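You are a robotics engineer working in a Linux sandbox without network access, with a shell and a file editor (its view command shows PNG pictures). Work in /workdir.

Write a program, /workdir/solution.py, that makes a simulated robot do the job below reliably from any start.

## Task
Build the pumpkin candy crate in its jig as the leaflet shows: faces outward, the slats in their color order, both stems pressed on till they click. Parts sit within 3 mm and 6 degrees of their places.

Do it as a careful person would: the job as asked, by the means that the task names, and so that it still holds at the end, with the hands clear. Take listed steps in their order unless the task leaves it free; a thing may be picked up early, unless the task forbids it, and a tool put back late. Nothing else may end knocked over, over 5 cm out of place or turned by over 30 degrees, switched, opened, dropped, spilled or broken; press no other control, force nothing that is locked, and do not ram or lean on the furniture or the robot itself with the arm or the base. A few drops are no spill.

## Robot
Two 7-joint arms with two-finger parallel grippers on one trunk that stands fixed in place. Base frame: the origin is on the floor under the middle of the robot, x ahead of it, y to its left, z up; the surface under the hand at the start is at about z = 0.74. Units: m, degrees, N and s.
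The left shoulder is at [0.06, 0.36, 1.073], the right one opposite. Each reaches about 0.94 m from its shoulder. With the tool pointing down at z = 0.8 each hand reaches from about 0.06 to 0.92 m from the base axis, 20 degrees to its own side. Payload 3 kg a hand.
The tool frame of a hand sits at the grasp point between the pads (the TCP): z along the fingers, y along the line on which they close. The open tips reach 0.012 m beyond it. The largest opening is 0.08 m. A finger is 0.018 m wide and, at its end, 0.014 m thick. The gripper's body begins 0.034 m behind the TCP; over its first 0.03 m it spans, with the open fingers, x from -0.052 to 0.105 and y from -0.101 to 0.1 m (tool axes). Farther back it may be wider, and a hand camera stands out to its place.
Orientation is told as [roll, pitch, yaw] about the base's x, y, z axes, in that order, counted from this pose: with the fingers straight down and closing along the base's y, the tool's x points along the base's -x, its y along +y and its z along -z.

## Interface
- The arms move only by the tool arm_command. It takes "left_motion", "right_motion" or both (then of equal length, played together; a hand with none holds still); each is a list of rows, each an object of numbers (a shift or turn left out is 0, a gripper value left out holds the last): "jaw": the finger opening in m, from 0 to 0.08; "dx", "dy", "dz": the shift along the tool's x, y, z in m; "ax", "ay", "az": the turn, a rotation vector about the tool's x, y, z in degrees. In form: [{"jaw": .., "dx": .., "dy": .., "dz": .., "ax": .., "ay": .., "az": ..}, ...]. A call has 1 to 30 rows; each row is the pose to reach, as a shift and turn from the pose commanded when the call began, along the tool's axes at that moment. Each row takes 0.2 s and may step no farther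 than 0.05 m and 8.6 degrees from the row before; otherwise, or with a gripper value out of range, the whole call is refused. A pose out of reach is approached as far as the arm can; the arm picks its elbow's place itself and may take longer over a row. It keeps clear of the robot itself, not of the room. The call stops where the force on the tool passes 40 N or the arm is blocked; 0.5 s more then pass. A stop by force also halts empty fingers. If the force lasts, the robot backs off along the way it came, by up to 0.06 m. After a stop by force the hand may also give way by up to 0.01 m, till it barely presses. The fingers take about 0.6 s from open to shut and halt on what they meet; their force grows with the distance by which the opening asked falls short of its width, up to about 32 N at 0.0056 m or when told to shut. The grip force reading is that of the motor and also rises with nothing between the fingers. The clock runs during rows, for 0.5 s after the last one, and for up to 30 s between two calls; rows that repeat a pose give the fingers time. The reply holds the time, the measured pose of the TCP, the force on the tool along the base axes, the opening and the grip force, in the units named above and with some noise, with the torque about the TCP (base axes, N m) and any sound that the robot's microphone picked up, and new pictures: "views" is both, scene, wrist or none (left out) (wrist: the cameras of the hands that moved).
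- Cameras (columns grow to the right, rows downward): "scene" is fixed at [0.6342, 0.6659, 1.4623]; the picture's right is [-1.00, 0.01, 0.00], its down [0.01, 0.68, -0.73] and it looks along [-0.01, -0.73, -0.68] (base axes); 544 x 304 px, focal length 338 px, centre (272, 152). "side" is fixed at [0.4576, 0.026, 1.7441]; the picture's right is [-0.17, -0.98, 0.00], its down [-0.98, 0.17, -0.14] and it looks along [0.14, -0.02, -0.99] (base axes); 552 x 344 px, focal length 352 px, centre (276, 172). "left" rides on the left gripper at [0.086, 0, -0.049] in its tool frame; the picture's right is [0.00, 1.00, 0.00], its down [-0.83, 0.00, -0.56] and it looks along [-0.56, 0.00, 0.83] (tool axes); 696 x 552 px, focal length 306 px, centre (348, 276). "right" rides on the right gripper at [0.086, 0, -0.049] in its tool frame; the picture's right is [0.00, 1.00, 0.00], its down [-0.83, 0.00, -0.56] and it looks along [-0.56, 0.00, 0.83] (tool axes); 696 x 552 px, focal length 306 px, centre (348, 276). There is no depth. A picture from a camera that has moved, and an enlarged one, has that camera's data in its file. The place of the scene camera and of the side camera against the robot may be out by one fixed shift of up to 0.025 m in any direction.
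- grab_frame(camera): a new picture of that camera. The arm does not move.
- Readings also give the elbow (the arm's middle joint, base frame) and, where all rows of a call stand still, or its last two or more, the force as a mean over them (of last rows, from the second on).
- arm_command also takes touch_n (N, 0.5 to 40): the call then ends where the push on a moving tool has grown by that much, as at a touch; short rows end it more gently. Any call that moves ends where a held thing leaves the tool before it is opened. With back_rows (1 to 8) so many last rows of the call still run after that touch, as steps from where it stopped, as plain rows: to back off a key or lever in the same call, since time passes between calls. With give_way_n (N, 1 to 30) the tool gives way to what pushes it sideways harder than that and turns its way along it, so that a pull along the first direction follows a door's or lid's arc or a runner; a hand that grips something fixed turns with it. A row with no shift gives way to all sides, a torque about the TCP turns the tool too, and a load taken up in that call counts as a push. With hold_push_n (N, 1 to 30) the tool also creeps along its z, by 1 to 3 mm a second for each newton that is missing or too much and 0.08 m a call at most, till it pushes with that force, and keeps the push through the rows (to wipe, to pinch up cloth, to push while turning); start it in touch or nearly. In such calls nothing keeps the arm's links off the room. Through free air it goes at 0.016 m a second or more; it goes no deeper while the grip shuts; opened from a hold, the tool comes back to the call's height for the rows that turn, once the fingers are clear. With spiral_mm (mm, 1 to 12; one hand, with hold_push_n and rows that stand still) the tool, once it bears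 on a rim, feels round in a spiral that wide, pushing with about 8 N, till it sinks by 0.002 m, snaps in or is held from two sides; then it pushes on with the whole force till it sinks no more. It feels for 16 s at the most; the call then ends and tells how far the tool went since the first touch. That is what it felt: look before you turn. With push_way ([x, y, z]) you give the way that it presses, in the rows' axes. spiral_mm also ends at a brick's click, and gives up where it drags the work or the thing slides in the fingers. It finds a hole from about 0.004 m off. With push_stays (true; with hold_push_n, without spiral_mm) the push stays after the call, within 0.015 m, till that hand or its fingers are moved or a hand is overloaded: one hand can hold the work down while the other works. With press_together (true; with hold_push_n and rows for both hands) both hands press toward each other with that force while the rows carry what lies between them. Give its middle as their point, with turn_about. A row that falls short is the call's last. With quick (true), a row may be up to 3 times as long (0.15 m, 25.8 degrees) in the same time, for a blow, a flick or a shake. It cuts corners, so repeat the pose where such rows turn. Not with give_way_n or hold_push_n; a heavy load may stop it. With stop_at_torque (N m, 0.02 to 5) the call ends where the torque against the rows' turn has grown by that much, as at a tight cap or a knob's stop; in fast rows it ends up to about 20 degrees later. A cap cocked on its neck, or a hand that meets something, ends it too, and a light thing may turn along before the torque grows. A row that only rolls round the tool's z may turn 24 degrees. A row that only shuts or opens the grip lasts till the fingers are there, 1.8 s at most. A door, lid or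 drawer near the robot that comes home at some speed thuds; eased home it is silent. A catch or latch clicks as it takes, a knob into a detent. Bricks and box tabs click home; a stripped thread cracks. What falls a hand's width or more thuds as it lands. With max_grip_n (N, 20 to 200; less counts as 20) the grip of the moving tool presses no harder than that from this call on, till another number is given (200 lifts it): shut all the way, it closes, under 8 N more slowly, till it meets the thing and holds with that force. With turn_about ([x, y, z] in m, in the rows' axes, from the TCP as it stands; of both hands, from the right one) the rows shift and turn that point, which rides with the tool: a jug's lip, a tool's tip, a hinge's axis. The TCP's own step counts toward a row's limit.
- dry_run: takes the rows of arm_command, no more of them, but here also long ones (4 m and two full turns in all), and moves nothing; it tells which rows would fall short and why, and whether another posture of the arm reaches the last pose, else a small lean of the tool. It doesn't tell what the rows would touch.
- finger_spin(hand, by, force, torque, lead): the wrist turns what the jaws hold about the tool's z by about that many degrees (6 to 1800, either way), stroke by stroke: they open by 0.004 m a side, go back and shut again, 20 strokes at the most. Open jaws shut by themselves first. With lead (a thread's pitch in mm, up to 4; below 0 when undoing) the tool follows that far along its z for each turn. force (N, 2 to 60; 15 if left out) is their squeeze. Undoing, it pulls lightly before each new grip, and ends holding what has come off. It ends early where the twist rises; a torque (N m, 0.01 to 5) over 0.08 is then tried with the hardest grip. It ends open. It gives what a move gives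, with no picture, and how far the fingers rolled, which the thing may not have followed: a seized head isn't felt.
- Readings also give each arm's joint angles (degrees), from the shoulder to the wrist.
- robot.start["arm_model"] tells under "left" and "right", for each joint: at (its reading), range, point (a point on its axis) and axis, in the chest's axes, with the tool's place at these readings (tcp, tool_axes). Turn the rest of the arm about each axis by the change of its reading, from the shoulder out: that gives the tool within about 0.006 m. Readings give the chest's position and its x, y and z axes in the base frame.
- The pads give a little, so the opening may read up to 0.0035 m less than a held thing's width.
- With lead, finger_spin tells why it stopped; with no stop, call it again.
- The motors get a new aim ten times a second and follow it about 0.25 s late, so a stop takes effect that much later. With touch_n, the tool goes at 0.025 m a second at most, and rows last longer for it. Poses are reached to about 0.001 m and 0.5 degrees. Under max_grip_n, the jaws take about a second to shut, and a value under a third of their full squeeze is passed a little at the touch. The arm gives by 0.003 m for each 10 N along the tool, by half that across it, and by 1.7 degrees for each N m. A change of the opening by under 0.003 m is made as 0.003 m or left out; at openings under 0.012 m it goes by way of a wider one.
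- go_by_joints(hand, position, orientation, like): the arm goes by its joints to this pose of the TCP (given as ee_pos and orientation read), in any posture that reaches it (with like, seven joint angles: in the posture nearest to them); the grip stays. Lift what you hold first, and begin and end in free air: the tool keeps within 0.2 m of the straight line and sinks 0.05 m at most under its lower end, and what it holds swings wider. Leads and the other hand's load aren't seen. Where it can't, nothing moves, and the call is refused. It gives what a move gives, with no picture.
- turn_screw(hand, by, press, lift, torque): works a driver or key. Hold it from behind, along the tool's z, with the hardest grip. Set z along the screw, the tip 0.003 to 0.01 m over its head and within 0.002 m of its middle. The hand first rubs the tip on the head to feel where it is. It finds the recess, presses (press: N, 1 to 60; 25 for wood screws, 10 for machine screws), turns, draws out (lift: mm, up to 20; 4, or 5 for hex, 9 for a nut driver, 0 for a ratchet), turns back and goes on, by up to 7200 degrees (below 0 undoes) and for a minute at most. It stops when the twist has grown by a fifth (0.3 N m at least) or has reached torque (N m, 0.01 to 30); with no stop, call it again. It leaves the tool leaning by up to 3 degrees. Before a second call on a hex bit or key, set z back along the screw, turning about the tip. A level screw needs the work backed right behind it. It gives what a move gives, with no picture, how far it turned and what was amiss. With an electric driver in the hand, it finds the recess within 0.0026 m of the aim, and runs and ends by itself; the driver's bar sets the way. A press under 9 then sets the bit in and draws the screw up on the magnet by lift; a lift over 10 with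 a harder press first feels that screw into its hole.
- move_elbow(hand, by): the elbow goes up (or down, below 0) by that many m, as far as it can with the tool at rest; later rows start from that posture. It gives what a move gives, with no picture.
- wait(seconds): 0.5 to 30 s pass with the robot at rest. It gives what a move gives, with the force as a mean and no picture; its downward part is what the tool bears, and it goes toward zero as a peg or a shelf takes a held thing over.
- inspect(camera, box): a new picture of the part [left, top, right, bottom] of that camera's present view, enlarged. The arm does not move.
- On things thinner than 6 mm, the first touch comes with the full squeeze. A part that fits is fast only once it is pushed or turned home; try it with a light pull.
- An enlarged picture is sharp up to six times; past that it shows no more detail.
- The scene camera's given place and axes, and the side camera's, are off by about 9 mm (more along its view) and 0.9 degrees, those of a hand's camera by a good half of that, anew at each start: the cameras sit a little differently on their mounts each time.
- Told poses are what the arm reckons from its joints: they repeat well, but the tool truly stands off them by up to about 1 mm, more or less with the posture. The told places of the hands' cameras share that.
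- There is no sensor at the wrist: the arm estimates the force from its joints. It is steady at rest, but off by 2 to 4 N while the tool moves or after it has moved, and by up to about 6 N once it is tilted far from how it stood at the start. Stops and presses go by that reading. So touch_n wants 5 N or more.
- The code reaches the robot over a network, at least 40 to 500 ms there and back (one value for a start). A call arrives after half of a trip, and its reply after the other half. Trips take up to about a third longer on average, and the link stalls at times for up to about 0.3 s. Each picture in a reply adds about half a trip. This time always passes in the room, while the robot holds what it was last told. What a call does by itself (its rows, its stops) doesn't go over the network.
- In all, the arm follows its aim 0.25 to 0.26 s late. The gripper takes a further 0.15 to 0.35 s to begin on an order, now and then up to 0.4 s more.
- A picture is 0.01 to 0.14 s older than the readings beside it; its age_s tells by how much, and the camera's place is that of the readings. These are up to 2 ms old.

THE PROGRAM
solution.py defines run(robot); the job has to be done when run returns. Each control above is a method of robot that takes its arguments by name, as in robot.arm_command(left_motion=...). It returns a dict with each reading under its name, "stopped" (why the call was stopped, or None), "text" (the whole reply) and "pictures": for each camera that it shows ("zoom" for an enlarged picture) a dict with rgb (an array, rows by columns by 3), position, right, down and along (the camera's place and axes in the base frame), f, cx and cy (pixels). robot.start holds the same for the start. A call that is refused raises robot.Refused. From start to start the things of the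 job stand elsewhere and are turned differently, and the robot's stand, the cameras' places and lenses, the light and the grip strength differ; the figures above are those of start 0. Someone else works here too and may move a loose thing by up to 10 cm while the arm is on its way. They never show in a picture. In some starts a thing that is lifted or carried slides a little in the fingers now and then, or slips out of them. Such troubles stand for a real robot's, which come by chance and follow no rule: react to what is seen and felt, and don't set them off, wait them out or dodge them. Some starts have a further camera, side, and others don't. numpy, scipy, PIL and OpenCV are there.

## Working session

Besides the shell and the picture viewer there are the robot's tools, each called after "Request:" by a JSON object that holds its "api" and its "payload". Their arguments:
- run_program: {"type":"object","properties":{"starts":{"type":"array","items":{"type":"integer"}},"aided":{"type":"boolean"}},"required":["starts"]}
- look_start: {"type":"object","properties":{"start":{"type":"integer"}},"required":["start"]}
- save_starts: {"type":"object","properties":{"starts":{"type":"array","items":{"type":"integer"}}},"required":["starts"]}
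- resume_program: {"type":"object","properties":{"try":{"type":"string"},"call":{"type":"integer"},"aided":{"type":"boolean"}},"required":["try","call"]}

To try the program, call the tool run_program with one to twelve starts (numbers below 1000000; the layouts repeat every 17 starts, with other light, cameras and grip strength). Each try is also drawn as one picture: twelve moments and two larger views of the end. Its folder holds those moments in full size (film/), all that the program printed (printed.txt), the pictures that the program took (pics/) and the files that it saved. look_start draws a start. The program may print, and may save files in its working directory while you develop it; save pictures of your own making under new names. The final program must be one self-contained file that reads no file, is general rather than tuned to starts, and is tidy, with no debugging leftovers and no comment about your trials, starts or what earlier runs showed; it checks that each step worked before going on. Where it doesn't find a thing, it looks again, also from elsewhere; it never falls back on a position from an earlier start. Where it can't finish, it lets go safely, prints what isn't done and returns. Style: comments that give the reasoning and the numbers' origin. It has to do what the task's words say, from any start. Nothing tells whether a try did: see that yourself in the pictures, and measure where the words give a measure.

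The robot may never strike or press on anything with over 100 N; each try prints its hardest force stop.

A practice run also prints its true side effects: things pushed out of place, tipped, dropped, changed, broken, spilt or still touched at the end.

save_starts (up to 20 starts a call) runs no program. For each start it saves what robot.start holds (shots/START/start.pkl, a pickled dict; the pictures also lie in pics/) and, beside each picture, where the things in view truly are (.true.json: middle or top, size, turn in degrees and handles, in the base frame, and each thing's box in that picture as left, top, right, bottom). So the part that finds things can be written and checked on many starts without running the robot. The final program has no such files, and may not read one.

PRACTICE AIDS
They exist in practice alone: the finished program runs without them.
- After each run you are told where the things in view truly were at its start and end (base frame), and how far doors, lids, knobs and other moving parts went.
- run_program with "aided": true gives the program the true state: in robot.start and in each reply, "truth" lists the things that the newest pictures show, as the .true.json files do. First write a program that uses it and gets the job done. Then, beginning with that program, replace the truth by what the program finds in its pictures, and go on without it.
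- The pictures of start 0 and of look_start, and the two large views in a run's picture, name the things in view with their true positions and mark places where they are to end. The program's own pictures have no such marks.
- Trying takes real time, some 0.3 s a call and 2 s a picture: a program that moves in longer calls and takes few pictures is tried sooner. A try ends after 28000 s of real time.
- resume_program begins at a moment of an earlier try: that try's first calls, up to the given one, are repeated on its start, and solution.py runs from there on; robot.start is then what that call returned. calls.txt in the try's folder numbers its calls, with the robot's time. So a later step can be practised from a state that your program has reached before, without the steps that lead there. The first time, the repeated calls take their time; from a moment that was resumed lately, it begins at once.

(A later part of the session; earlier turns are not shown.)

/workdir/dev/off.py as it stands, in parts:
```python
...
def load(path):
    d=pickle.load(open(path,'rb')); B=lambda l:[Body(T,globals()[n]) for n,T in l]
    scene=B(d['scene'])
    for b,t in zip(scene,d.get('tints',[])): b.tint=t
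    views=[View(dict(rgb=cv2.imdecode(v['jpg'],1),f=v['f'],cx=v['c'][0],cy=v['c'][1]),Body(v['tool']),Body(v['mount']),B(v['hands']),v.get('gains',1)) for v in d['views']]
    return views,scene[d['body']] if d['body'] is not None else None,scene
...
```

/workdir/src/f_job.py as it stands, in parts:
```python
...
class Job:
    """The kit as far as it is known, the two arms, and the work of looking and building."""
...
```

```bash
cd /workdir && grep -n "kit \[" runs/044_*/log.txt | sed -E 's/.*start([0-9]+).*gains/\1/' ; n=$(grep -n "PLAN stem" runs/044_start1014/log.txt | tail -3); echo "$n" | cut -c1-260; l=$(grep -n "PLAN stem" runs/044_start1014/log.txt | tail -1 | cut -d: -f1); tail -n +$((l-8)) runs/044_start1014/log.txt | cut -c9-270 | head -70
```

```text
1009 [0.7  0.67 0.68] [0.8  0.77 0.8 ] 12 views; ends [1, -1]
1014 [0.86 0.86 0.89] [0.53 0.53 0.54] 12 views; ends [1, -1]
1026 [1.04 0.99 0.95] [0.99 0.97 0.95] 12 views; ends [1, -1]
1071 [1.14 1.11 0.98] [1.05 1.06 1.  ] 12 views; ends [1, -1]
1075 [1.09 1.09 1.1 ] [1.71 1.64 1.71] 12 views; ends [1, -1]
1079 [0.91 0.89 0.86] [0.82 0.85 0.83] 12 views; ends [1, -1]
1083 [0.89 1.   1.08] [0.88 0.91 0.93] 12 views; ends [1, -1]
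116 [1.04 1.05 1.07] [0.77 0.96 1.14] 12 views; ends [1, -1]
42:[   89] call 116 PLAN stem right cost 11.3 drop 0 w 32 grip [-9.3, -1.2, 8.7, 125.6, -43.9, -126.3] from [98.3, -135.9, 0.4, 0.0, -15.0, 45.0] to [-112.5, -78.8, 0.4, 0.0, -15.0, 143.0] slack 29 144
185:[  232] call 506 PLAN stem right cost 11.6 drop 0 w 32 grip [-9.3, -1.1, 8.7, 110.2, -49.3, -105.6] from [-177.3, 111.5, 0.2, 0.0, 0.0, 45.0] to [-191.0, -84.4, 0.4, 0.0, -0.0, 171.1] slack 128 245
196:[  246] call 543 PLAN stem left cost 21.8 drop 3.5 w 25 grip [-6.0, 0.0, 17.0, 0.0, -58.0, 0.0] from [-192.1, -84.6, -4.5, 0.0, 45.0, 173.2] to [0.3, 92.6, 133.0, -0.1, -57.7, -89.7] slack 174 99
call 527 FIND stem
  close-ups of [-191.  -85.   -0.] 4
  v093 sup 0.22 stem [-174.3, -85.4, -7.9, -132.9, 80.5, 46.2] bias [-0.1 -0.2 -0.1] [-0.6 -0.6  1.1]
  v094 sup 0.04 stem [-154.8, -122.0, -7.6, 0.2, -0.1, -0.0] bias [-0.1 -0.2  0. ] [-0.5 -0.5  0.8]
  v095 sup 0.46 stem [-174.3, -86.7, -6.4, -129.5, -69.6, 120.9] bias [-0.1 -0.1  0.1] [-0.4 -0.3  0.7]
  v096 sup 0.45 stem [-174.3, -86.7, -6.5, -103.4, 16.8, 79.3] bias [-0.1 -0.1  0. ] [-0.4 -0.3  0.7]
  v097 sup 0.46 stem [-174.3, -86.7, -6.5, -131.7, -70.2, 123.2] bias [-0.1 -0.1  0.2] [-0.5 -0.3  0.9]
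  found [-174.3, -86.7, -6.5, -180.0, 77.0, -6.8] axis [-0.97  0.12 -0.23]
call 543 PLAN stem left cost 21.8 drop 3.5 w 25 grip [-6.0, 0.0, 17.0, 0.0, -58.0, 0.0] from [-192.1, -84.6, -4.5, 0.0, 45.0, 173.2] to [0.3, 92.6, 133.0, -0.1, -57.7, -89.7] slack 174 99
  v098 sup 0.49 stem [-174.2, -86.3, -6.4, 180.0, 77.0, -6.9] bias [-0.4  0.2 -0.3]
call 558 insert stem left cost 9.5 drop 3.5 w 25 grip [-6.0, 0.0, 17.0, 0.0, -58.0, 0.0] from [-192.1, -84.4, 20.4, 0.1, 44.9, 173.3] to [0.3, 92.6, 133.0, -0.1, -57.7, -89.7] slack 182 99
call 560 TROUBLE the left arm fell short
with the stem: the left arm fell short.
call 561 TROUBLE the left arm fell short
   dry left  row 1 (row 1: joint 5, 6 at its end (1 is at the shoulder); short by 0.031 m and 1.0 degrees; another posture of the arm reaches the last pose)
   dry left  row 1 (row 1: joint 5, 6 at its end (1 is at the shoulder); short by 0.031 m and 16.0 degrees; another posture of the arm reaches the last pose)
   dry left  row 1 (row 1: joint 5, 6 at its end (1 is at the shoulder); short by 0.023 m and 12.0 degrees; another posture of the arm reaches the last pose)
   dry left  row 1 (row 1: joint 5, 6 at its end (1 is at the shoulder); short by 0.031 m and 16.0 degrees; another posture of the arm reaches the last pose)
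call 579 TROUBLE the left arm fell short
with the stem: the left arm fell short.
call 580 TROUBLE the left arm fell short
   dry left  row 1 (row 1: joint 5, 6 at its end (1 is at the shoulder); short by 0.021 m and 1.0 degrees; another posture of the arm reaches the last pose)
   dry left  row 1 (row 1: joint 5, 6 at its end (1 is at the shoulder); short by 0.03 m and 15.0 degrees; another posture of the arm reaches the last pose)
   dry left  row 1 (row 1: joint 5, 6 at its end (1 is at the shoulder); short by 0.029 m and 15.0 degrees; another posture of the arm reaches the last pose)
   dry left  row 1 (row 1: joint 5, 6 at its end (1 is at the shoulder); short by 0.023 m and 11.0 degrees; another posture of the arm reaches the last pose)
call 590 TROUBLE the left arm fell short
with the stem: the left arm fell short.
call 591 TROUBLE the left arm fell short
   dry left  row 1 (row 1: joint 5, 6, 7 at its end (1 is at the shoulder); short by 0.021 m and 1.0 degrees; another posture of the arm reaches the last pose)
   dry left  row 1 (row 1: joint 5, 6, 7 at its end (1 is at the shoulder); short by 0.03 m and 15.0 degrees; another posture of the arm reaches the last pose)
   dry left  row 1 (row 1: joint 5, 6, 7 at its end (1 is at the shoulder); short by 0.03 m and 15.0 degrees; another posture of the arm reaches the last pose)
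   dry left  row 1 (row 1: joint 5, 6 at its end (1 is at the shoulder); short by 0.024 m and 12.0 degrees; another posture of the arm reaches the last pose)
   dry left  row 1 (row 1: joint 5, 7 at its end (1 is at the shoulder); short by 0.023 m and 12.0 degrees; another posture of the arm reaches the last pose)
call 602 TROUBLE the left arm fell short
with the stem: the left arm fell short.
call 603 TROUBLE the left arm fell short
   dry left  row 1 (row 1: joint 5, 6, 7 at its end (1 is at the shoulder); short by 0.022 m and 1.0 degrees; another posture of the arm reaches the last pose)
   dry left  row 1 (row 1: joint 5, 6, 7 at its end (1 is at the shoulder); short by 0.03 m and 15.0 degrees; another posture of the arm reaches the last pose)
   dry left  row 1 (row 1: joint 5, 6, 7 at its end (1 is at the shoulder); short by 0.03 m and 15.0 degrees; another posture of the arm reaches the last pose)
   dry left  row 1 (row 1: joint 5, 6 at its end (1 is at the shoulder); short by 0.024 m and 12.0 degrees; another posture of the arm reaches the last pose)
   dry left  row 1 (row 1: joint 5, 7 at its end (1 is at the shoulder); short by 0.021 m and 11.0 degrees; another posture of the arm reaches the last pose)
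call 614 TROUBLE the left arm fell short
with the stem: the left arm fell short.
call 615 TROUBLE the left arm fell short
   dry left  row 1 (row 1: joint 5, 6, 7 at its end (1 is at the shoulder); short by 0.021 m and 1.0 degrees; another posture of the arm reaches the last pose)
   dry left  row 1 (row 1: joint 5, 6, 7 at its end (1 is at the shoulder); short by 0.03 m and 15.0 degrees; another posture of the arm reaches the last pose)
   dry left  row 1 (row 1: joint 5, 6, 7 at its end (1 is at the shoulder); short by 0.03 m and 15.0 degrees; another posture of the arm reaches the last pose)
   dry left  row 1 (row 1: joint 5, 6 at its end (1 is at the shoulder); short by 0.024 m and 12.0 degrees; another posture of the arm reaches the last pose)
call 623 TROUBLE the left arm fell short
with the stem: the left arm fell short.
call 624 TROUBLE the left arm fell short
   dry left  row 1 (row 1: joint 6, 7 at its end (1 is at the shoulder); short by 0.022 m and 1.0 degrees; another posture of the arm reaches the last pose)
   dry left  row 1 (row 1: joint 6, 7 at its end (1 is at the shoulder); short by 0.029 m and 15.0 degrees; another posture of the arm reaches the last pose)
   dry left  row 1 (row 1: joint 6, 7 at its end (1 is at the shoulder); short by 0.03 m and 15.0 degrees; another posture of the arm reaches the last pose)
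   dry left  row 1 (row 1: joint 5, 6, 7 at its end (1 is at the shoulder); short by 0.01 m and 4.0 degrees; another posture of the arm reaches the last pose)
call 634 TROUBLE the left arm fell short
with the stem: the left arm fell short.
call 634 TROUBLE the stem could not be put in place
p: the stem could not be put in place.
call 635 TROUBLE the left arm fell short
   dry left  row 1 (row 1: joint 6, 7 at its end (1 is at the shoulder); short by 0.022 m and 1.0 degrees; another posture of the arm reaches the last pose)
   dry left  row 1 (row 1: joint 6, 7 at its end (1 is at the shoulder); short by 0.029 m and 15.0 degrees; another posture of the arm reaches the last pose)
   dry left  row 1 (row 1: joint 6, 7 at its end (1 is at the shoulder); short by 0.03 m and 15.0 degrees; another posture of the arm reaches the last pose)
   dry left  row 1 (row 1: joint 6, 7 at its end (1 is at the shoulder); short by 0.009 m and 4.0 degrees; another posture of the arm reaches the last pose)
call 643 TROUBLE the left arm fell short
 hand could not withdraw: the left arm fell short.
lace: stem, stem.
```

```bash
cd /workdir && cat src/e_plan.py
```

```text
# ---------------------------------------------------------------- choosing a hand and a grip

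@dataclass(eq=False)
class Seat:
    """Where a part belongs, and some heights above that."""
    where: callable
    clear: float  # from here up it is free of everything
    entry: float  # here it begins to mate
    drops: tuple = (0,)  # here it may be let go, if the hand has no room to follow it all the way
    lead: tuple = None  # from the seat to a spot beside the crate, up to which the part is carried low
    cost: float = 0.0
    turns: list = None  # in which the part may sit there, if not in all of its own


@dataclass
class Plan:
    """A hand that takes a part at its starting pose, and may bring it to a seat."""
    arm: Arm
    grip: Grip
    start: np.ndarray
    cost: float
    seat: Seat = None
    turn: np.ndarray = None
    drop: float = 0.0
    giver: Arm = None  # the hand that it is taken from

    def goal(self, height=0.0):
        return raised(self.seat.where() @ self.turn, height)


def strain(arm, T):
    """A cost for working at T: near full stretch, near the last joint's stops or leaning far, the arm is less exact."""
    if T[2, 2] > -0.3 or arm.sign * T[1, 3] < -240:  # beyond that the other hand is parked
        return np.inf
    slack, turned = min(arm.slack(T), arm.slack(raised(T, 90))), arm.lean_and_yaw(T)[2]
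    if slack < 2 or turned > 155:
        return np.inf
    return 0.25 * max(0, 30 - slack) + 0.05 * max(0, turned - 110) + 25 * max(0, T[2, 2] + 0.65)


def meeting(giver, held, taken, swing):
    """The pose for a part between two hands with these grips: before the robot, each hand leaning to its own side."""
    a, b = held[:3, 2], taken[:3, 2]
    down = a + b + 1e-6
    across = put(taken, (0, 0, -200)) - put(held, (0, 0, -200))  # from wrist to wrist
    ahead = np.cross(down, across) * -giver.sign + 1e-6
    axes = np.array([ahead, np.cross(ahead, down), -down])
    T = np.eye(4)
    T[:3, :3] = axes / np.linalg.norm(axes, axis=1, keepdims=True)
    return pose(*put(giver.stand.T, (-170, 0, 150)), yaw=swing) @ T @ pose(*-(held + taken)[:3, 3] / 2)


def meetings(giver, held, takers):
    """The plans for those of the (arm, grip) pairs that are not the giver's to take a part from it."""
    for (taker, grip), swing in product(takers, (0, -35, 35)):
        if taker is not giver and held.T[:3, 2] @ grip.T[:3, 2] > -0.8:  # else neither could point downward
            T = meeting(giver, held.T, grip.T, swing)
            if (cost := grip.cost + abs(swing) / 10 + strain(giver, T @ held.T) + strain(taker, T @ grip.T)) < np.inf:
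                yield Plan(taker, grip, T, cost, giver=giver)


def squeeze(held, plan):
    """A cost for the lack of room between two hands, as one comes for the part and the other withdraws."""
    given, taken, gap = plan.start @ held.T, plan.start @ plan.grip.T, 20
    for A, B in [(given @ pose(z=-d), taken) for d in (0, 25, 50)] + [(given, backed(taken, d)) for d in (20, 40, 60)]:
        gap = clearance(hand(Body(A), held.opening), hand(Body(B), plan.grip.opening), gap)
        if gap < 5:
            return np.inf
    return (20 - gap) / 3


class Planner:
    """Finds the cheapest way to move one part among the given bodies. The costs only rank the ways."""

    def __init__(self, part, bodies, gap=Grip.gap, daring=False):
        """If daring, it takes a plate with the hand rolled off its faces, or a stem even from end to end."""
        self.part, self.bodies = part, bodies
        skews = (-45, -30, -15, 15, 30, 45) if daring and part.kind.axis is None else (0,)
        self.grips = [replace(grip, T=turn @ grip.T @ pose(roll=skew), cost=grip.cost + abs(skew) / 5, skew=skew)
                      for grip, turn, skew in product(part.kind.grips, part.kind.turns, skews)]
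        if part.kind.name == 'stem':  # however it lies, it can be pinched from above
            for yaw, roll in product(range(0, 180, 15), (0, -20, 20)):
                frame = inv(part.world) @ pose(*part.centre, roll=roll, yaw=yaw)
                # From the flange's rim to the top's is 33. A wider grip bears on the peg's tip, which may glance off.
                self.grips += [replace(grip, cost=grip.cost + 1 + abs(roll) / 4 + 15 * (grip.width > 33.5), true=False)
                               for grip in stem_grips(frame) if daring or grip.width < 33.5]
        for grip in self.grips:
            grip.gap = 12 if grip.skew else gap

    def untried(self, T):
        """What has failed once is not tried again."""
        return not any((apart(T, failed) < (8, 20)).all() for failed in self.part.failed)

    def gap(self, T, opening, *more):
        """The narrowest gap, up to 5 mm, round a hand on its way to or from T."""
        gap = 5
        for distance in (0, 15, 35, 60, 90):
            if gap > 0:
                gap = clearance(hand(Body(backed(T, distance)), opening), [*self.bodies, *more], gap)
        return gap

    def crowding(self, grip, T):
        """A cost for the lack of room for a hand that takes or leaves the part at T."""
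        shut_fingers = hand(Body(T @ grip.T), grip.width)[:2]
        if clearance(shut_fingers, self.bodies, 1) < 0:
            return np.inf
        gap = self.gap(T @ grip.T, grip.opening, Body(T, self.part.shape))
        return 1.5 * (5 - gap) if gap > 0 else np.inf

    def takings(self, arms):
        """The plans that only take the part from where it is. A round one can always be met level from its sides."""
        start, slant = self.part.world, np.inf if self.part.kind.axis is None else 0.35
        grips = [grip for grip in self.grips if self.untried(T := start @ grip.T) and abs(T[2, 1]) < slant]
        return [Plan(arm, grip, start, cost) for arm, grip in product(arms, grips)
                if (cost := grip.cost + strain(arm, start @ grip.T)) < np.inf]

    def placings(self, plan, seats):
        """The plans that carry this one on to a seat."""
        arm, here = plan.arm, plan.start @ plan.grip.T
        seats = [seat for seat in seats if plan.grip.true or not seat.entry]
        for seat, turn in [(seat, turn) for seat in seats for turn in seat.turns or self.part.kind.turns]:
            there = seat.where() @ turn @ plan.grip.T
            if (cost := plan.cost + seat.cost + strain(arm, there)) < np.inf:
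                spin = abs(arm.lean_and_yaw(here)[1] - arm.lean_and_yaw(there)[1])
                cost += 0.03 * spin + 0.003 * apart(here, there)[0] + abs(there[0, 1]) / 5  # best with the palm along y
                for drop in seat.drops:
                    yield replace(plan, cost=cost + 0.75 * drop, seat=seat, turn=turn, drop=drop)

    def cheapest(self, plans, room, seats=None, finishers=None):
        """The best of the plans, once room and reach are checked; room gives the cost of taking the part by a plan.

        With seats, it has to go on to one of them. With finishers, one of those has to be able to take over.
        """
        best, limit, known = None, np.inf, {}
        ways = [(way, plan) for plan in plans for way in ([plan] if seats is None else self.placings(plan, seats))]
        for way, plan in sorted(ways, key=lambda pair: pair[0].cost):
            if way.cost >= limit:
                break
            if id(plan) not in known:
                known[id(plan)] = room(plan)
            here = way.start @ way.grip.T
            cost, poses = way.cost + known[id(plan)], [] if way.arm.load else [backed(here, 60), here, raised(here, 40)]
            if cost < limit and seats:
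                cost += self.crowding(way.grip, way.goal(way.drop))
                poses += [way.goal(height) @ way.grip.T for height in (way.seat.clear + 15, way.drop)]
            if (cost < limit and (finishers is None or self.passes_on(way, finishers)) and way.arm.reaches(*poses)
                    and (not way.giver or way.giver.reaches(way.start @ inv(self.part.T)))):
                best, limit = replace(way, cost=cost), cost
        return best

    def fetch(self, arms, seats=None, finishers=None):
        """The plan to take the part from where it lies."""
        return self.cheapest(self.takings(arms), lambda plan: self.crowding(plan.grip, plan.start), seats, finishers)

    def place(self, arm, seats):
        """The plan for the hand that holds the part, as it really sits in the fingers."""
        held = replace(arm.grip, T=inv(self.part.T))
        return self.cheapest([Plan(arm, held, self.part.world, 0)], lambda plan: 0, seats)

    def relay(self, giver, taker, seats=None, finishers=None):
        """The plan for the other hand to take the part over in the air."""
        held = replace(giver.grip, T=inv(self.part.T))

        def room(plan):
            cost = squeeze(held, plan)
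            return cost + self.crowding(plan.grip, plan.start) if cost < np.inf else cost

        return self.cheapest(meetings(giver, held, product([taker], self.grips)), room, seats, finishers)

    def finishers(self, arms, seats):
        """Up to twelve grips of each hand with which it could seat the part, in each of the part's turns."""
        found, kind = [], self.part.kind
        for arm in arms:
            ways = [way for grip in kind.grips for way in self.placings(Plan(arm, grip, np.eye(4), grip.cost), seats)
                    if way.drop == max(way.seat.drops)]
            ways.sort(key=attrgetter('cost'))
            roomy = (way.grip for way in ways if self.crowding(way.grip, way.goal(way.drop)) < np.inf)
            found += [(arm, replace(grip, T=turn @ grip.T)) for grip in islice(roomy, 12) for turn in kind.turns]
        return found

    def passes_on(self, plan, finishers):
        """Whether one of the finishers could take the part over from this plan's grip, with 8 mm between the hands."""
        return any(squeeze(plan.grip, relay) < 4 for relay in meetings(plan.arm, plan.grip, finishers))

    def pushers(self, way):
        """Poses for shut fingertips 4 mm behind the part's tail, where they meet it, and a cost for how they stand."""
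        middle, X, across = self.part.centre, put(self.part.T, self.part.shape.points), np.cross(way, (0, 0, 1))
        in_line = X[np.abs((X - middle) @ across) < 14]  # with the tips, as they push at its middle
        tail = in_line[in_line @ way < (in_line @ way).min() + 3]
        back = middle + way * ((tail @ way).min() - middle @ way) + across * ((tail - middle) @ across).mean()
        heading = np.degrees(np.arctan2(way[1], way[0]))
        for yaw, roll, pitch, aside in product(range(0, 360, 90), TILTS + (-45, 45), (0, -20, 20), range(-10, 11, 5)):
            R = pose(roll=roll, pitch=pitch, yaw=heading) @ pose(yaw=yaw) @ DOWN
            tips = put(R, box(18, 31, (6, 12)))
            x, y, _ = back + aside * across - tips.mean(0) - way * (4 + (tips @ way).max() - tips.mean(0) @ way)
            T = pose(x, y, tail[:, 2].min() + 2.5 - tips[:, 2].min()) @ R
            for idle in (4, 9, 14):  # they may pass over a thin tail, such as a peg, and only catch hold farther on
                if clearance(hand(Body(pose(*(idle + 6) * way) @ T), 0)[:2], [self.part], 0) < -2:
                    yield T, pose(*idle * way) @ T, 20 * R[2, 2] + (abs(aside) + idle) / 2
                    break

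    def sliding_ways(self):
        """The level ways, along the part or along the crate's walls, in which it would slide and not roll."""
        part, ways = self.part, []
        X, axes = put(part.T, part.shape.corners), np.vstack([part.T[:3, :3].T, np.eye(3)])
        for axis in np.vstack([axes, -axes]):
            way = axis * (1, 1, 0) / (np.hypot(*axis[:2]) + 1e-9)
            rolls = abs(way @ axes[0]) < 0.85 if part.kind.name == 'dowel' else np.ptp(X @ way) < np.ptp(X[:, 2]) + 2
            if abs(axis[2]) < 0.5 and (part.kind.name == 'stem' or not rolls) and all(way @ w < 0.999 for w in ways):
                ways.append(way)
        return ways

    def shove(self, arms):
        """A push that slides a hemmed-in part to where it can be taken: the arm, its first pose, and its shift."""
        part, start, best = self.part, self.part.T, (np.inf, None)

        def overlap(T):
            return -clearance([Body(raised(T, 1.5), part.shape)], self.bodies, 0)

        for way in self.sliding_ways():
            pushers = [(T, met, effort, self.gap(T, 0, part))
                       for T, met, effort in self.pushers(way) if self.untried(T)]
            plans = [None]
            for distance in range(10, 131, 10):
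                end, shift = pose(*way * distance) @ start, pose(*way * (distance - 5))
                pushers = [(T, met, effort, clearance(hand(Body(shift @ met), 0), self.bodies, gap))
                           for T, met, effort, gap in pushers if gap > 1.5]
                # The best pusher has room all the way, and also as it is drawn out again.
                ranked = [(effort - 2 * gap + strain(arm, T) + strain(arm, shift @ met), arm, T, shift @ met)
                          for (T, met, effort, gap), arm in product(pushers, arms) if gap > 1.5]
                blocked = overlap(end) > overlap(start) + 2
                if not ranked or blocked or put(end, part.middle)[0] < -240:  # keep it off the table's edge
                    break
                part.T = end
                plans.append(self.fetch(arms))
                part.T = start
                # The push ends between two places where it can be taken, or at least at one. Else it is made long.
                costs = [plan.cost if plan else 100 - distance / 4 for plan in plans[-2:]]
                cost = max(costs) + costs[1] + distance / 8
                for effort, arm, T, goal in sorted(ranked, key=itemgetter(0)) if cost < best[0] else []:
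                    if effort < np.inf and self.gap(goal, 0) > 1.5 and arm.reaches(T, goal):
                        best = cost, (arm, T, goal @ inv(T))
                        break
        return best[1]
```

```bash
cd /workdir && for f in runs/0[2-4]*/log.txt runs/0[2-4]*/printed.txt; do c=$(grep -c "arm fell short" $f); [ $c -gt 0 ] && echo -n "$(echo $f | cut -d/ -f2):$c "; done; echo; ls runs | sed 's/_.*//' | sort | uniq -c | tail -24 | tr '\n' ' '; echo; for f in runs/03[0-9]*/log.txt; do grep -q "TROUBLE the .* arm fell short" $f && { echo $f; grep -E "PLAN|insert|FIND|LAY|HAND|TROUBLE|PRESS" $f | grep -m1 -B1 "arm fell short" | cut -c9-230; }; done; ls dev; python3 - <<'E'
import pickle,numpy as np
s=pickle.load(open('/workdir/shots/0/start.pkl','rb'))
print(s['arm_model']['left'])
E
```

```text
034_start89:4 034_start91:30 034_start92:2 034_start95:2 044_start1014:23 034_start89:1 034_start91:1 034_start92:1 038_start119:1 044_start1014:1 
      1 016       2 017       2 018       1 019       1 020       4 021       2 022       2 023       2 024      12 025      12 026       1 027       8 028      12 029      12 030       1 031       1 032       1 033      12 034       1 035       1 036      12 037      12 038       8 044 
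runs/034_start89/log.txt
call 601 PLAN stem left cost 22.7 drop 3.5 w 26 grip [-9.8, 0.0, 8.0, -0.0, -58.0, -0.0] from [-65.4, 234.8, 0.9, -0.0, 45.2, -179.8] to [-8.2, -81.9, 123.9, 0.2, -57.9, -30.5] slack 245 140
call 606 TROUBLE the left arm fell short
runs/034_start91/log.txt
call 596 insert stem right cost 10.9 drop 1.5 w 25 grip [-6.0, -0.0, 17.0, -0.0, 66.0, 180.0] from [-70.3, -237.8, 38.6, -0.2, -37.6, 59.0] to [-5.1, -83.3, 130.4, 0.2, 65.8, 150.4] slack 224 118
call 598 TROUBLE the right arm fell short
runs/034_start92/log.txt
call 748 PLAN stem right cost 23.8 drop 3.5 w 25 grip [-6.0, 0.0, 17.0, 0.0, -58.0, 0.0] from [-72.8, -231.9, 13.2, 0.0, 45.2, -179.3] to [-0.5, -92.0, 132.9, -0.5, -57.8, 90.2] slack 259 115
call 752 TROUBLE the right arm fell short
runs/034_start95/log.txt
call 484 PLAN stem right cost 25.1 drop 3.5 w 25 grip [-6.0, 0.0, 17.0, 0.0, -58.0, 0.0] from [-71.8, -233.7, 13.2, -0.0, 45.1, -161.4] to [0.3, -92.4, 132.4, 0.1, -58.0, 90.0] slack 254 110
call 489 TROUBLE the right arm fell short
brief.sh
build.sh
cases.pkl
cast.py
cast2.py
cast3.py
cast4.py
dbg.py
drops.py
ed.py
exp7.py
exp_hand.py
from.sh
head0.py
lane.py
lane1.py
layouts.pkl
lib0.py
lint.py
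m1.py
m2.py
m3.py
m4.py
mont.py
off.py
rec.py
risk.py
risk_before.txt
sim.py
spots.py
stemgrips.py
stems.pkl
vis0.py
wide.py
{'at': [5.42, -6.19, 3.15, 129.22, 0.4, 56.92, 8.34], 'range': [[-164.0, 164.0], [-99.0, 99.0], [-164.0, 164.0], [6.0, 174.0], [-164.0, 164.0], [-33.0, 179.0], [-209.0, 119.0]], 'point': [[0.06, 0.36, 0.0], [0.06, 0.36, 0.0], [0.0261, 0.3632, 0.3142], [0.1072, 0.351, 0.323], [0.4701, 0.2972, 0.1828], [0.4701, 0.2972, 0.1828], [0.5572, 0.2845, 0.0759]], 'axis': [[0.0, 0.0, -1.0], [0.0944, 0.9955, 0.0], [0.1074, -0.0102, -0.9942], [0.1487, 0.9889, 0.0059], [-0.8294, 0.1214, 0.5452], [0.1449, 0.9894, 0.0001], [-0.0006, 0.0, 1.0]], 'slides': [False, False, False, False, False, False, False], 'tcp': [0.5573, 0.2845, -0.0241], 'tool_axes': [[-1.0, 0.0, -0.0006], [0.0, 1.0, 0.0], [0.0006, 0.0, -1.0]]}
```

```bash
cd /workdir
cat dev/sim.py; cat dev/risk.py; sed -n 1,110p src/a_geometry.py
```

```text
# paper robot: python3 dev/sim.py kind first last   (planner + routes only, random resting poses)
exec(open('/workdir/dev/off.py').read())
import warnings, io, contextlib; warnings.filterwarnings('ignore')
LOG=[]; JOB=[None]
def follow(a,poses,jaw=None,touch=None):
    j=JOB[0]
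    if jaw is not None: a.opening=jaw if jaw or not getattr(a,'want',0) else a.want
    worst=9
    for T in poses:
        if a.slack(T)<-1: LOG.append('REACH')
        a.tool=Body(np.eye(4),parent=Body(T))
        if a.load: a.load.parent=a.tool
        if j.check: worst=min(worst,clearance(a.hand(),j.scene(j.part)+j.other(a).hand(),2))
    if worst<-0.5: LOG.append(f'HIT{worst:.0f}')
    return False
Arm.follow=follow; Arm.pinch=lambda a,l:a.set_jaws(0); Arm.straighten=lambda a:None
def wrap(name,tag):
    f=getattr(Job,name)
    def g(j,*a): LOG.append(tag(*a)); return f(j,*a)
    setattr(Job,name,g)
_g=Job.grasp
def grasp(j,part,arm,grip):
    arm.want=grip.width
    try: _g(j,part,arm,grip)
    finally: arm.want=0
Job.grasp=grasp
wrap('pick',lambda p,pl:f'pick{pl.arm.side[0]}{pl.grip.width:.0f}'); wrap('hand_over',lambda p,pl:f'hand{pl.grip.width:.0f}'); wrap('insert',lambda p,pl:'ins'); wrap('set_down',lambda a:'lay'); wrap('push',lambda p,a,T,s:f'push{np.linalg.norm(s[:3,3]):.0f}')
if hasattr(Job,'drag'): wrap('drag',lambda p,a,T,s:f'drag{np.linalg.norm(s[:3,3]):.0f}')
Job.measure=lambda j,*a:True; Job.watch=lambda j,*a:True; Job.press=lambda j,*a:None; Job.regroup=lambda j:j.park(*j.arms)
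def find(j,part,*a):
    part.lost=False
    for _ in range(6): part.rest(j.scene(part))
    part.level()
Job.find=find
_T=Trouble.__init__
def tr(s,*a): _T(s,*a); LOG.append('!'+a[0][:22]); 
Trouble.__init__=tr
def stage(y0,k):
    j=JOB[0]=fakejob(y0); j.check=False; j.part=None
    j.slats=[j.slats[i] for i in (5,2,0,3,1,4)]
    j.stems[0].T=pose(-155,122,-6); j.stems[1].T=pose(-190,-85,BOARD_Z)@pose(10)@LYING
    for s in j.stems: s.lost=False
    order=[(p,seats[i],seats) for parts,seats in j.steps() for i,p in enumerate(parts)]
    for p,seat,_ in order[:k]: p.T=seat.where(); j.placed[p]=seat
    j.park(*j.arms); j.part=order[k][0]; j.check=True
    return j,order[k][0],[s for s in order[k][2] if s not in j.placed.values()]
def dropped(j,part,rng,seats):
    a,b=put(part.world,part.middle),put(seats[0].where(),part.middle)
    while 1:
        xy=(a+(b-a)*rng.random()**1.5)[:2]+rng.normal(size=2)*45
        R={'end':[pose(roll=90),pose(roll=-90)],'divider':[pose(roll=90),pose(roll=-90)],'slat':[pose(roll=90)],'dowel':[pose()],'stem':[LYING]}[part.kind.name]
        R=pose(yaw=rng.uniform(0,360) if part.kind.name not in('slat','dowel') else 90+rng.normal()*30)@R[rng.integers(len(R))]; R[:3,3]=0
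        for z in range(-24,14,3):
            part.T=pose(*xy,z)@R@pose(*-part.middle)
            part.T=raised(part.T,z-put(part.T,part.shape.corners)[:,2].min())
            if clearance([part],j.scene(part),1)>0: break
        else: continue
        try:
            for _ in range(8): part.rest(j.scene(part))
        except Exception: continue
        if clearance([part],j.scene(part),1)>-1 and xy[0]>-290: return part.level()
KS={'end':(0,1),'slat':(2,3,4,5,6,7),'divider':(8,9),'dowel':(10,),'stem':(11,12)}
def run_case(kind,n,T=None,y0=None,k=None):
    rng=np.random.default_rng(n); y1=rng.choice([-90,-40,10,60]); k1=rng.choice(KS[kind]); y0=y1 if y0 is None else y0; k=k1 if k is None else k
    j,part,seats=stage(y0,k)
    if T is None: dropped(j,part,rng,seats)
    elif np.ndim(T): part.T=T; part.level()
    LOG.clear(); t=time.time(); c=put(part.T,part.middle).round(); s=[round(v) for v in six(part.T)]
    _take=j.take_for_seat
    def take(p,s):
        if sum(l.startswith('!no hand') for l in LOG)>=1 or len(LOG)>12: raise RuntimeError
        return _take(p,s)
    try:
        with contextlib.redirect_stdout(io.StringIO()): j.deliver(part,seats,take)
        r='ok  '
    except (Trouble,RuntimeError): r='FAIL'
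    print(r,kind,n,f'y0={y0} k={k}',s,f'{time.time()-t:.0f}s',' '.join(LOG[:14]),flush=True)
    return j,part
if __name__=='__main__' and len(sys.argv)>3:
    for n in range(int(sys.argv[2]),int(sys.argv[3])): run_case(sys.argv[1],n)
# paper robot on the 17 layouts' stems, with a drop-risk metric: python3 dev/risk.py half
import sys; args=sys.argv[1:]; sys.argv=sys.argv[:1]
exec(open('/workdir/dev/sim.py').read())
LAY=pickle.load(open('/workdir/dev/layouts.pkl','rb'))
Y0={**dict.fromkeys((5,7,8,12,13),-90),**dict.fromkeys((10,11,14,15),-40),**dict.fromkeys((0,1,3),10),**dict.fromkeys((2,4,6,9,16),60)}
ROWS=[]; RISK=[]
_f=Arm.follow
def follow(a,poses,jaw=None,touch=None):
    if a.load and a.load.name=='stem':
        for A,T in zip([a.tool.world]+poses,poses):
            if apart(A,T).max()>1: ROWS.append(put(T@a.load.T,a.load.middle))
    return _f(a,poses,jaw,touch)
Arm.follow=follow
_l=Job.let_go
def let_go(j,*a):
    if ROWS:
        X=np.array(ROWS); ROWS.clear(); lam=12+0.5*(X[:,2]+9).clip(0); r=100*np.mean(np.exp(-(X[:,0]+270)/lam)+.5*np.exp(-(190-X[:,0]).clip(0)/lam)); RISK.append(r)
        LOG.append(f'({X[-1,0]:.0f},{X[-1,1]:.0f} h{X[:,2].max():.0f} e{X[X[:,0]<-140,2].max(initial=0):.0f} r{r:.0f})')
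    _l(j,*a)
Job.let_go=let_go
total=0
import os
if os.environ.get('V'):
    class L(list):
        def append(s,x): print('  ',x,round(time.time()-T0),file=sys.stderr,flush=True); list.append(s,x)
    LOG=L(); T0=time.time()
for n in (sorted(LAY)[int(args[0])::2] if len(args)==1 else map(int,args)):
    j,_,_=stage(Y0[n],0); LOG.clear(); RISK.clear(); t=time.time()
    for s,v in zip(j.stems,LAY[n]): s.T=pose(*v); s.level()
    order=[(p,parts,seats) for parts,seats in j.steps() for p in parts]
    try:
      with contextlib.redirect_stdout(io.StringIO()):
        for part,parts,seats in order:
            seats=[s for s in seats if s not in j.placed.values()]
            for s in j.stems:
                if part in j.ends: j.part=s; j.deliver(s,[],j.take_aside)
            if part in j.stems:
                j.part=part; j.weigh(seats,[w for w in parts if w is not part and w not in j.placed],part); j.deliver(part,seats,j.take_for_seat)
            else: part.T=seats[0].where(); j.placed[part]=seats[0]
    except Trouble: LOG.append('FAIL')
    total+=sum(RISK); print(n,f'R{sum(RISK):.0f} {time.time()-t:.0f}s',' '.join(LOG).replace('pick','').replace(' lay ','>').replace(' ins ','>')[:200],flush=True)
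print('total',round(total))
"""Builds the pumpkin candy crate in its jig.

The program keeps a model of the kit and fits its edges to the hand cameras' pictures. Each part
is picked by whichever hand and grip has room, lined up over its seat under both cameras, lowered,
and looked at again before the next one is begun.

Lengths are in mm and angles in degrees. Places are in the kit's frame: its origin is the middle
of the crate floor's top, y runs along the floor toward the slat rails, and z is up.
"""
from contextlib import suppress
from dataclasses import dataclass, replace
from functools import partial
from itertools import chain, groupby, islice, product, starmap
from operator import attrgetter, itemgetter

import cv2
import numpy as np
from scipy.ndimage import gaussian_filter1d
from scipy.optimize import linprog
from scipy.spatial import ConvexHull
from scipy.spatial.transform import Rotation

RNG = np.random.default_rng(0)


class Trouble(Exception):
    """A step did not come out as it should."""


class NoWay(Trouble):
    """An arm cannot take the way that it was to go."""


# ---------------------------------------------------------------- poses and shapes

def pose(x=0.0, y=0.0, z=0.0, roll=0.0, pitch=0.0, yaw=0.0):
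    T = np.eye(4)
    T[:3, :3] = Rotation.from_euler('xyz', [roll, pitch, yaw], degrees=True).as_matrix()
    T[:3, 3] = x, y, z
    return T


def nudge(v):
    """The pose (or poses) of a shift followed by a rotation vector."""
    v = np.asarray(v, float)
    T = np.tile(np.eye(4), v.shape[:-1] + (1, 1))
    T[..., :3, :3] = Rotation.from_rotvec(v[..., 3:], degrees=True).as_matrix()
    T[..., :3, 3] = v[..., :3]
    return T


def offset(A, B):
    """The shift and rotation vector that lead from pose A to pose B, in A's axes."""
    D = inv(A) @ B
    return np.r_[D[:3, 3], Rotation.from_matrix(D[:3, :3]).as_rotvec(degrees=True)]


def apart(A, B):
    """The distance and the angle between two poses."""
    return np.linalg.norm(offset(A, B).reshape(2, 3), axis=1)


def raised(T, height):
    T = T.copy()
    T[2, 3] += height
    return T


def backed(T, distance):
    """The tool's pose drawn back as steeply upward as it can go with a part between its fingers."""
    way = np.array([0, 0, 1]) - T[2, 1] * T[:3, 1]
    return pose(*distance * way / np.linalg.norm(way)) @ T


def put(T, X):
    return np.asarray(X) @ T[:3, :3].T + T[:3, 3]


def spread(poses, X):
    """The points as each of the poses puts them."""
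    return np.einsum('nij,kj->nki', poses[:, :3, :3], X) + poses[:, None, :3, 3]


inv = np.linalg.inv


class Shape:
    """A solid made of convex pieces, each given by its corners, with a point on every mm of its edges."""

    def __init__(self, *pieces, paint=-np.inf):
        self.paint, self.planes, rows = paint, [], []  # below the height of its paint it is bare
        for corners in pieces:
            hull = ConvexHull(corners)
            self.planes.append(np.unique(hull.equations.round(5), axis=0))
            for i, k in product(range(len(hull.simplices)), range(3)):
                j = hull.neighbors[i, k]
                sides = hull.equations[[i, j], :3]
                if i < j and sides[0] @ sides[1] < 0.9999:
                    a, b = corners[np.delete(hull.simplices[i], k)]
                    n = int(np.ceil(np.linalg.norm(b - a)))
                    rows += [np.r_[a + (s + 0.5) / n * (b - a), (b - a) / n, sides.ravel()] for s in range(n)]
        rows = np.array(rows)
        X, _, n1, n2 = np.split(rows, 4, axis=1)
        # Where two pieces meet flush, the solid goes on past one face only: that is no edge.
        inside = [self.distance(X + 0.3 * way) < 0 for way in (n1 - n2, n2 - n1, n1 + n2)]
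        seam = (inside[0] ^ inside[1]) & ~inside[2]
        # Facets of a round surface meet at under 30 degrees; they show only as its outline.
        sharp = (n1 * n2).sum(1) < 0.85
        self.sharp = sharp[~(seam & sharp)]
        self.points, self.steps, self.n1, self.n2 = np.split(rows[~(seam & sharp)], 4, axis=1)
```

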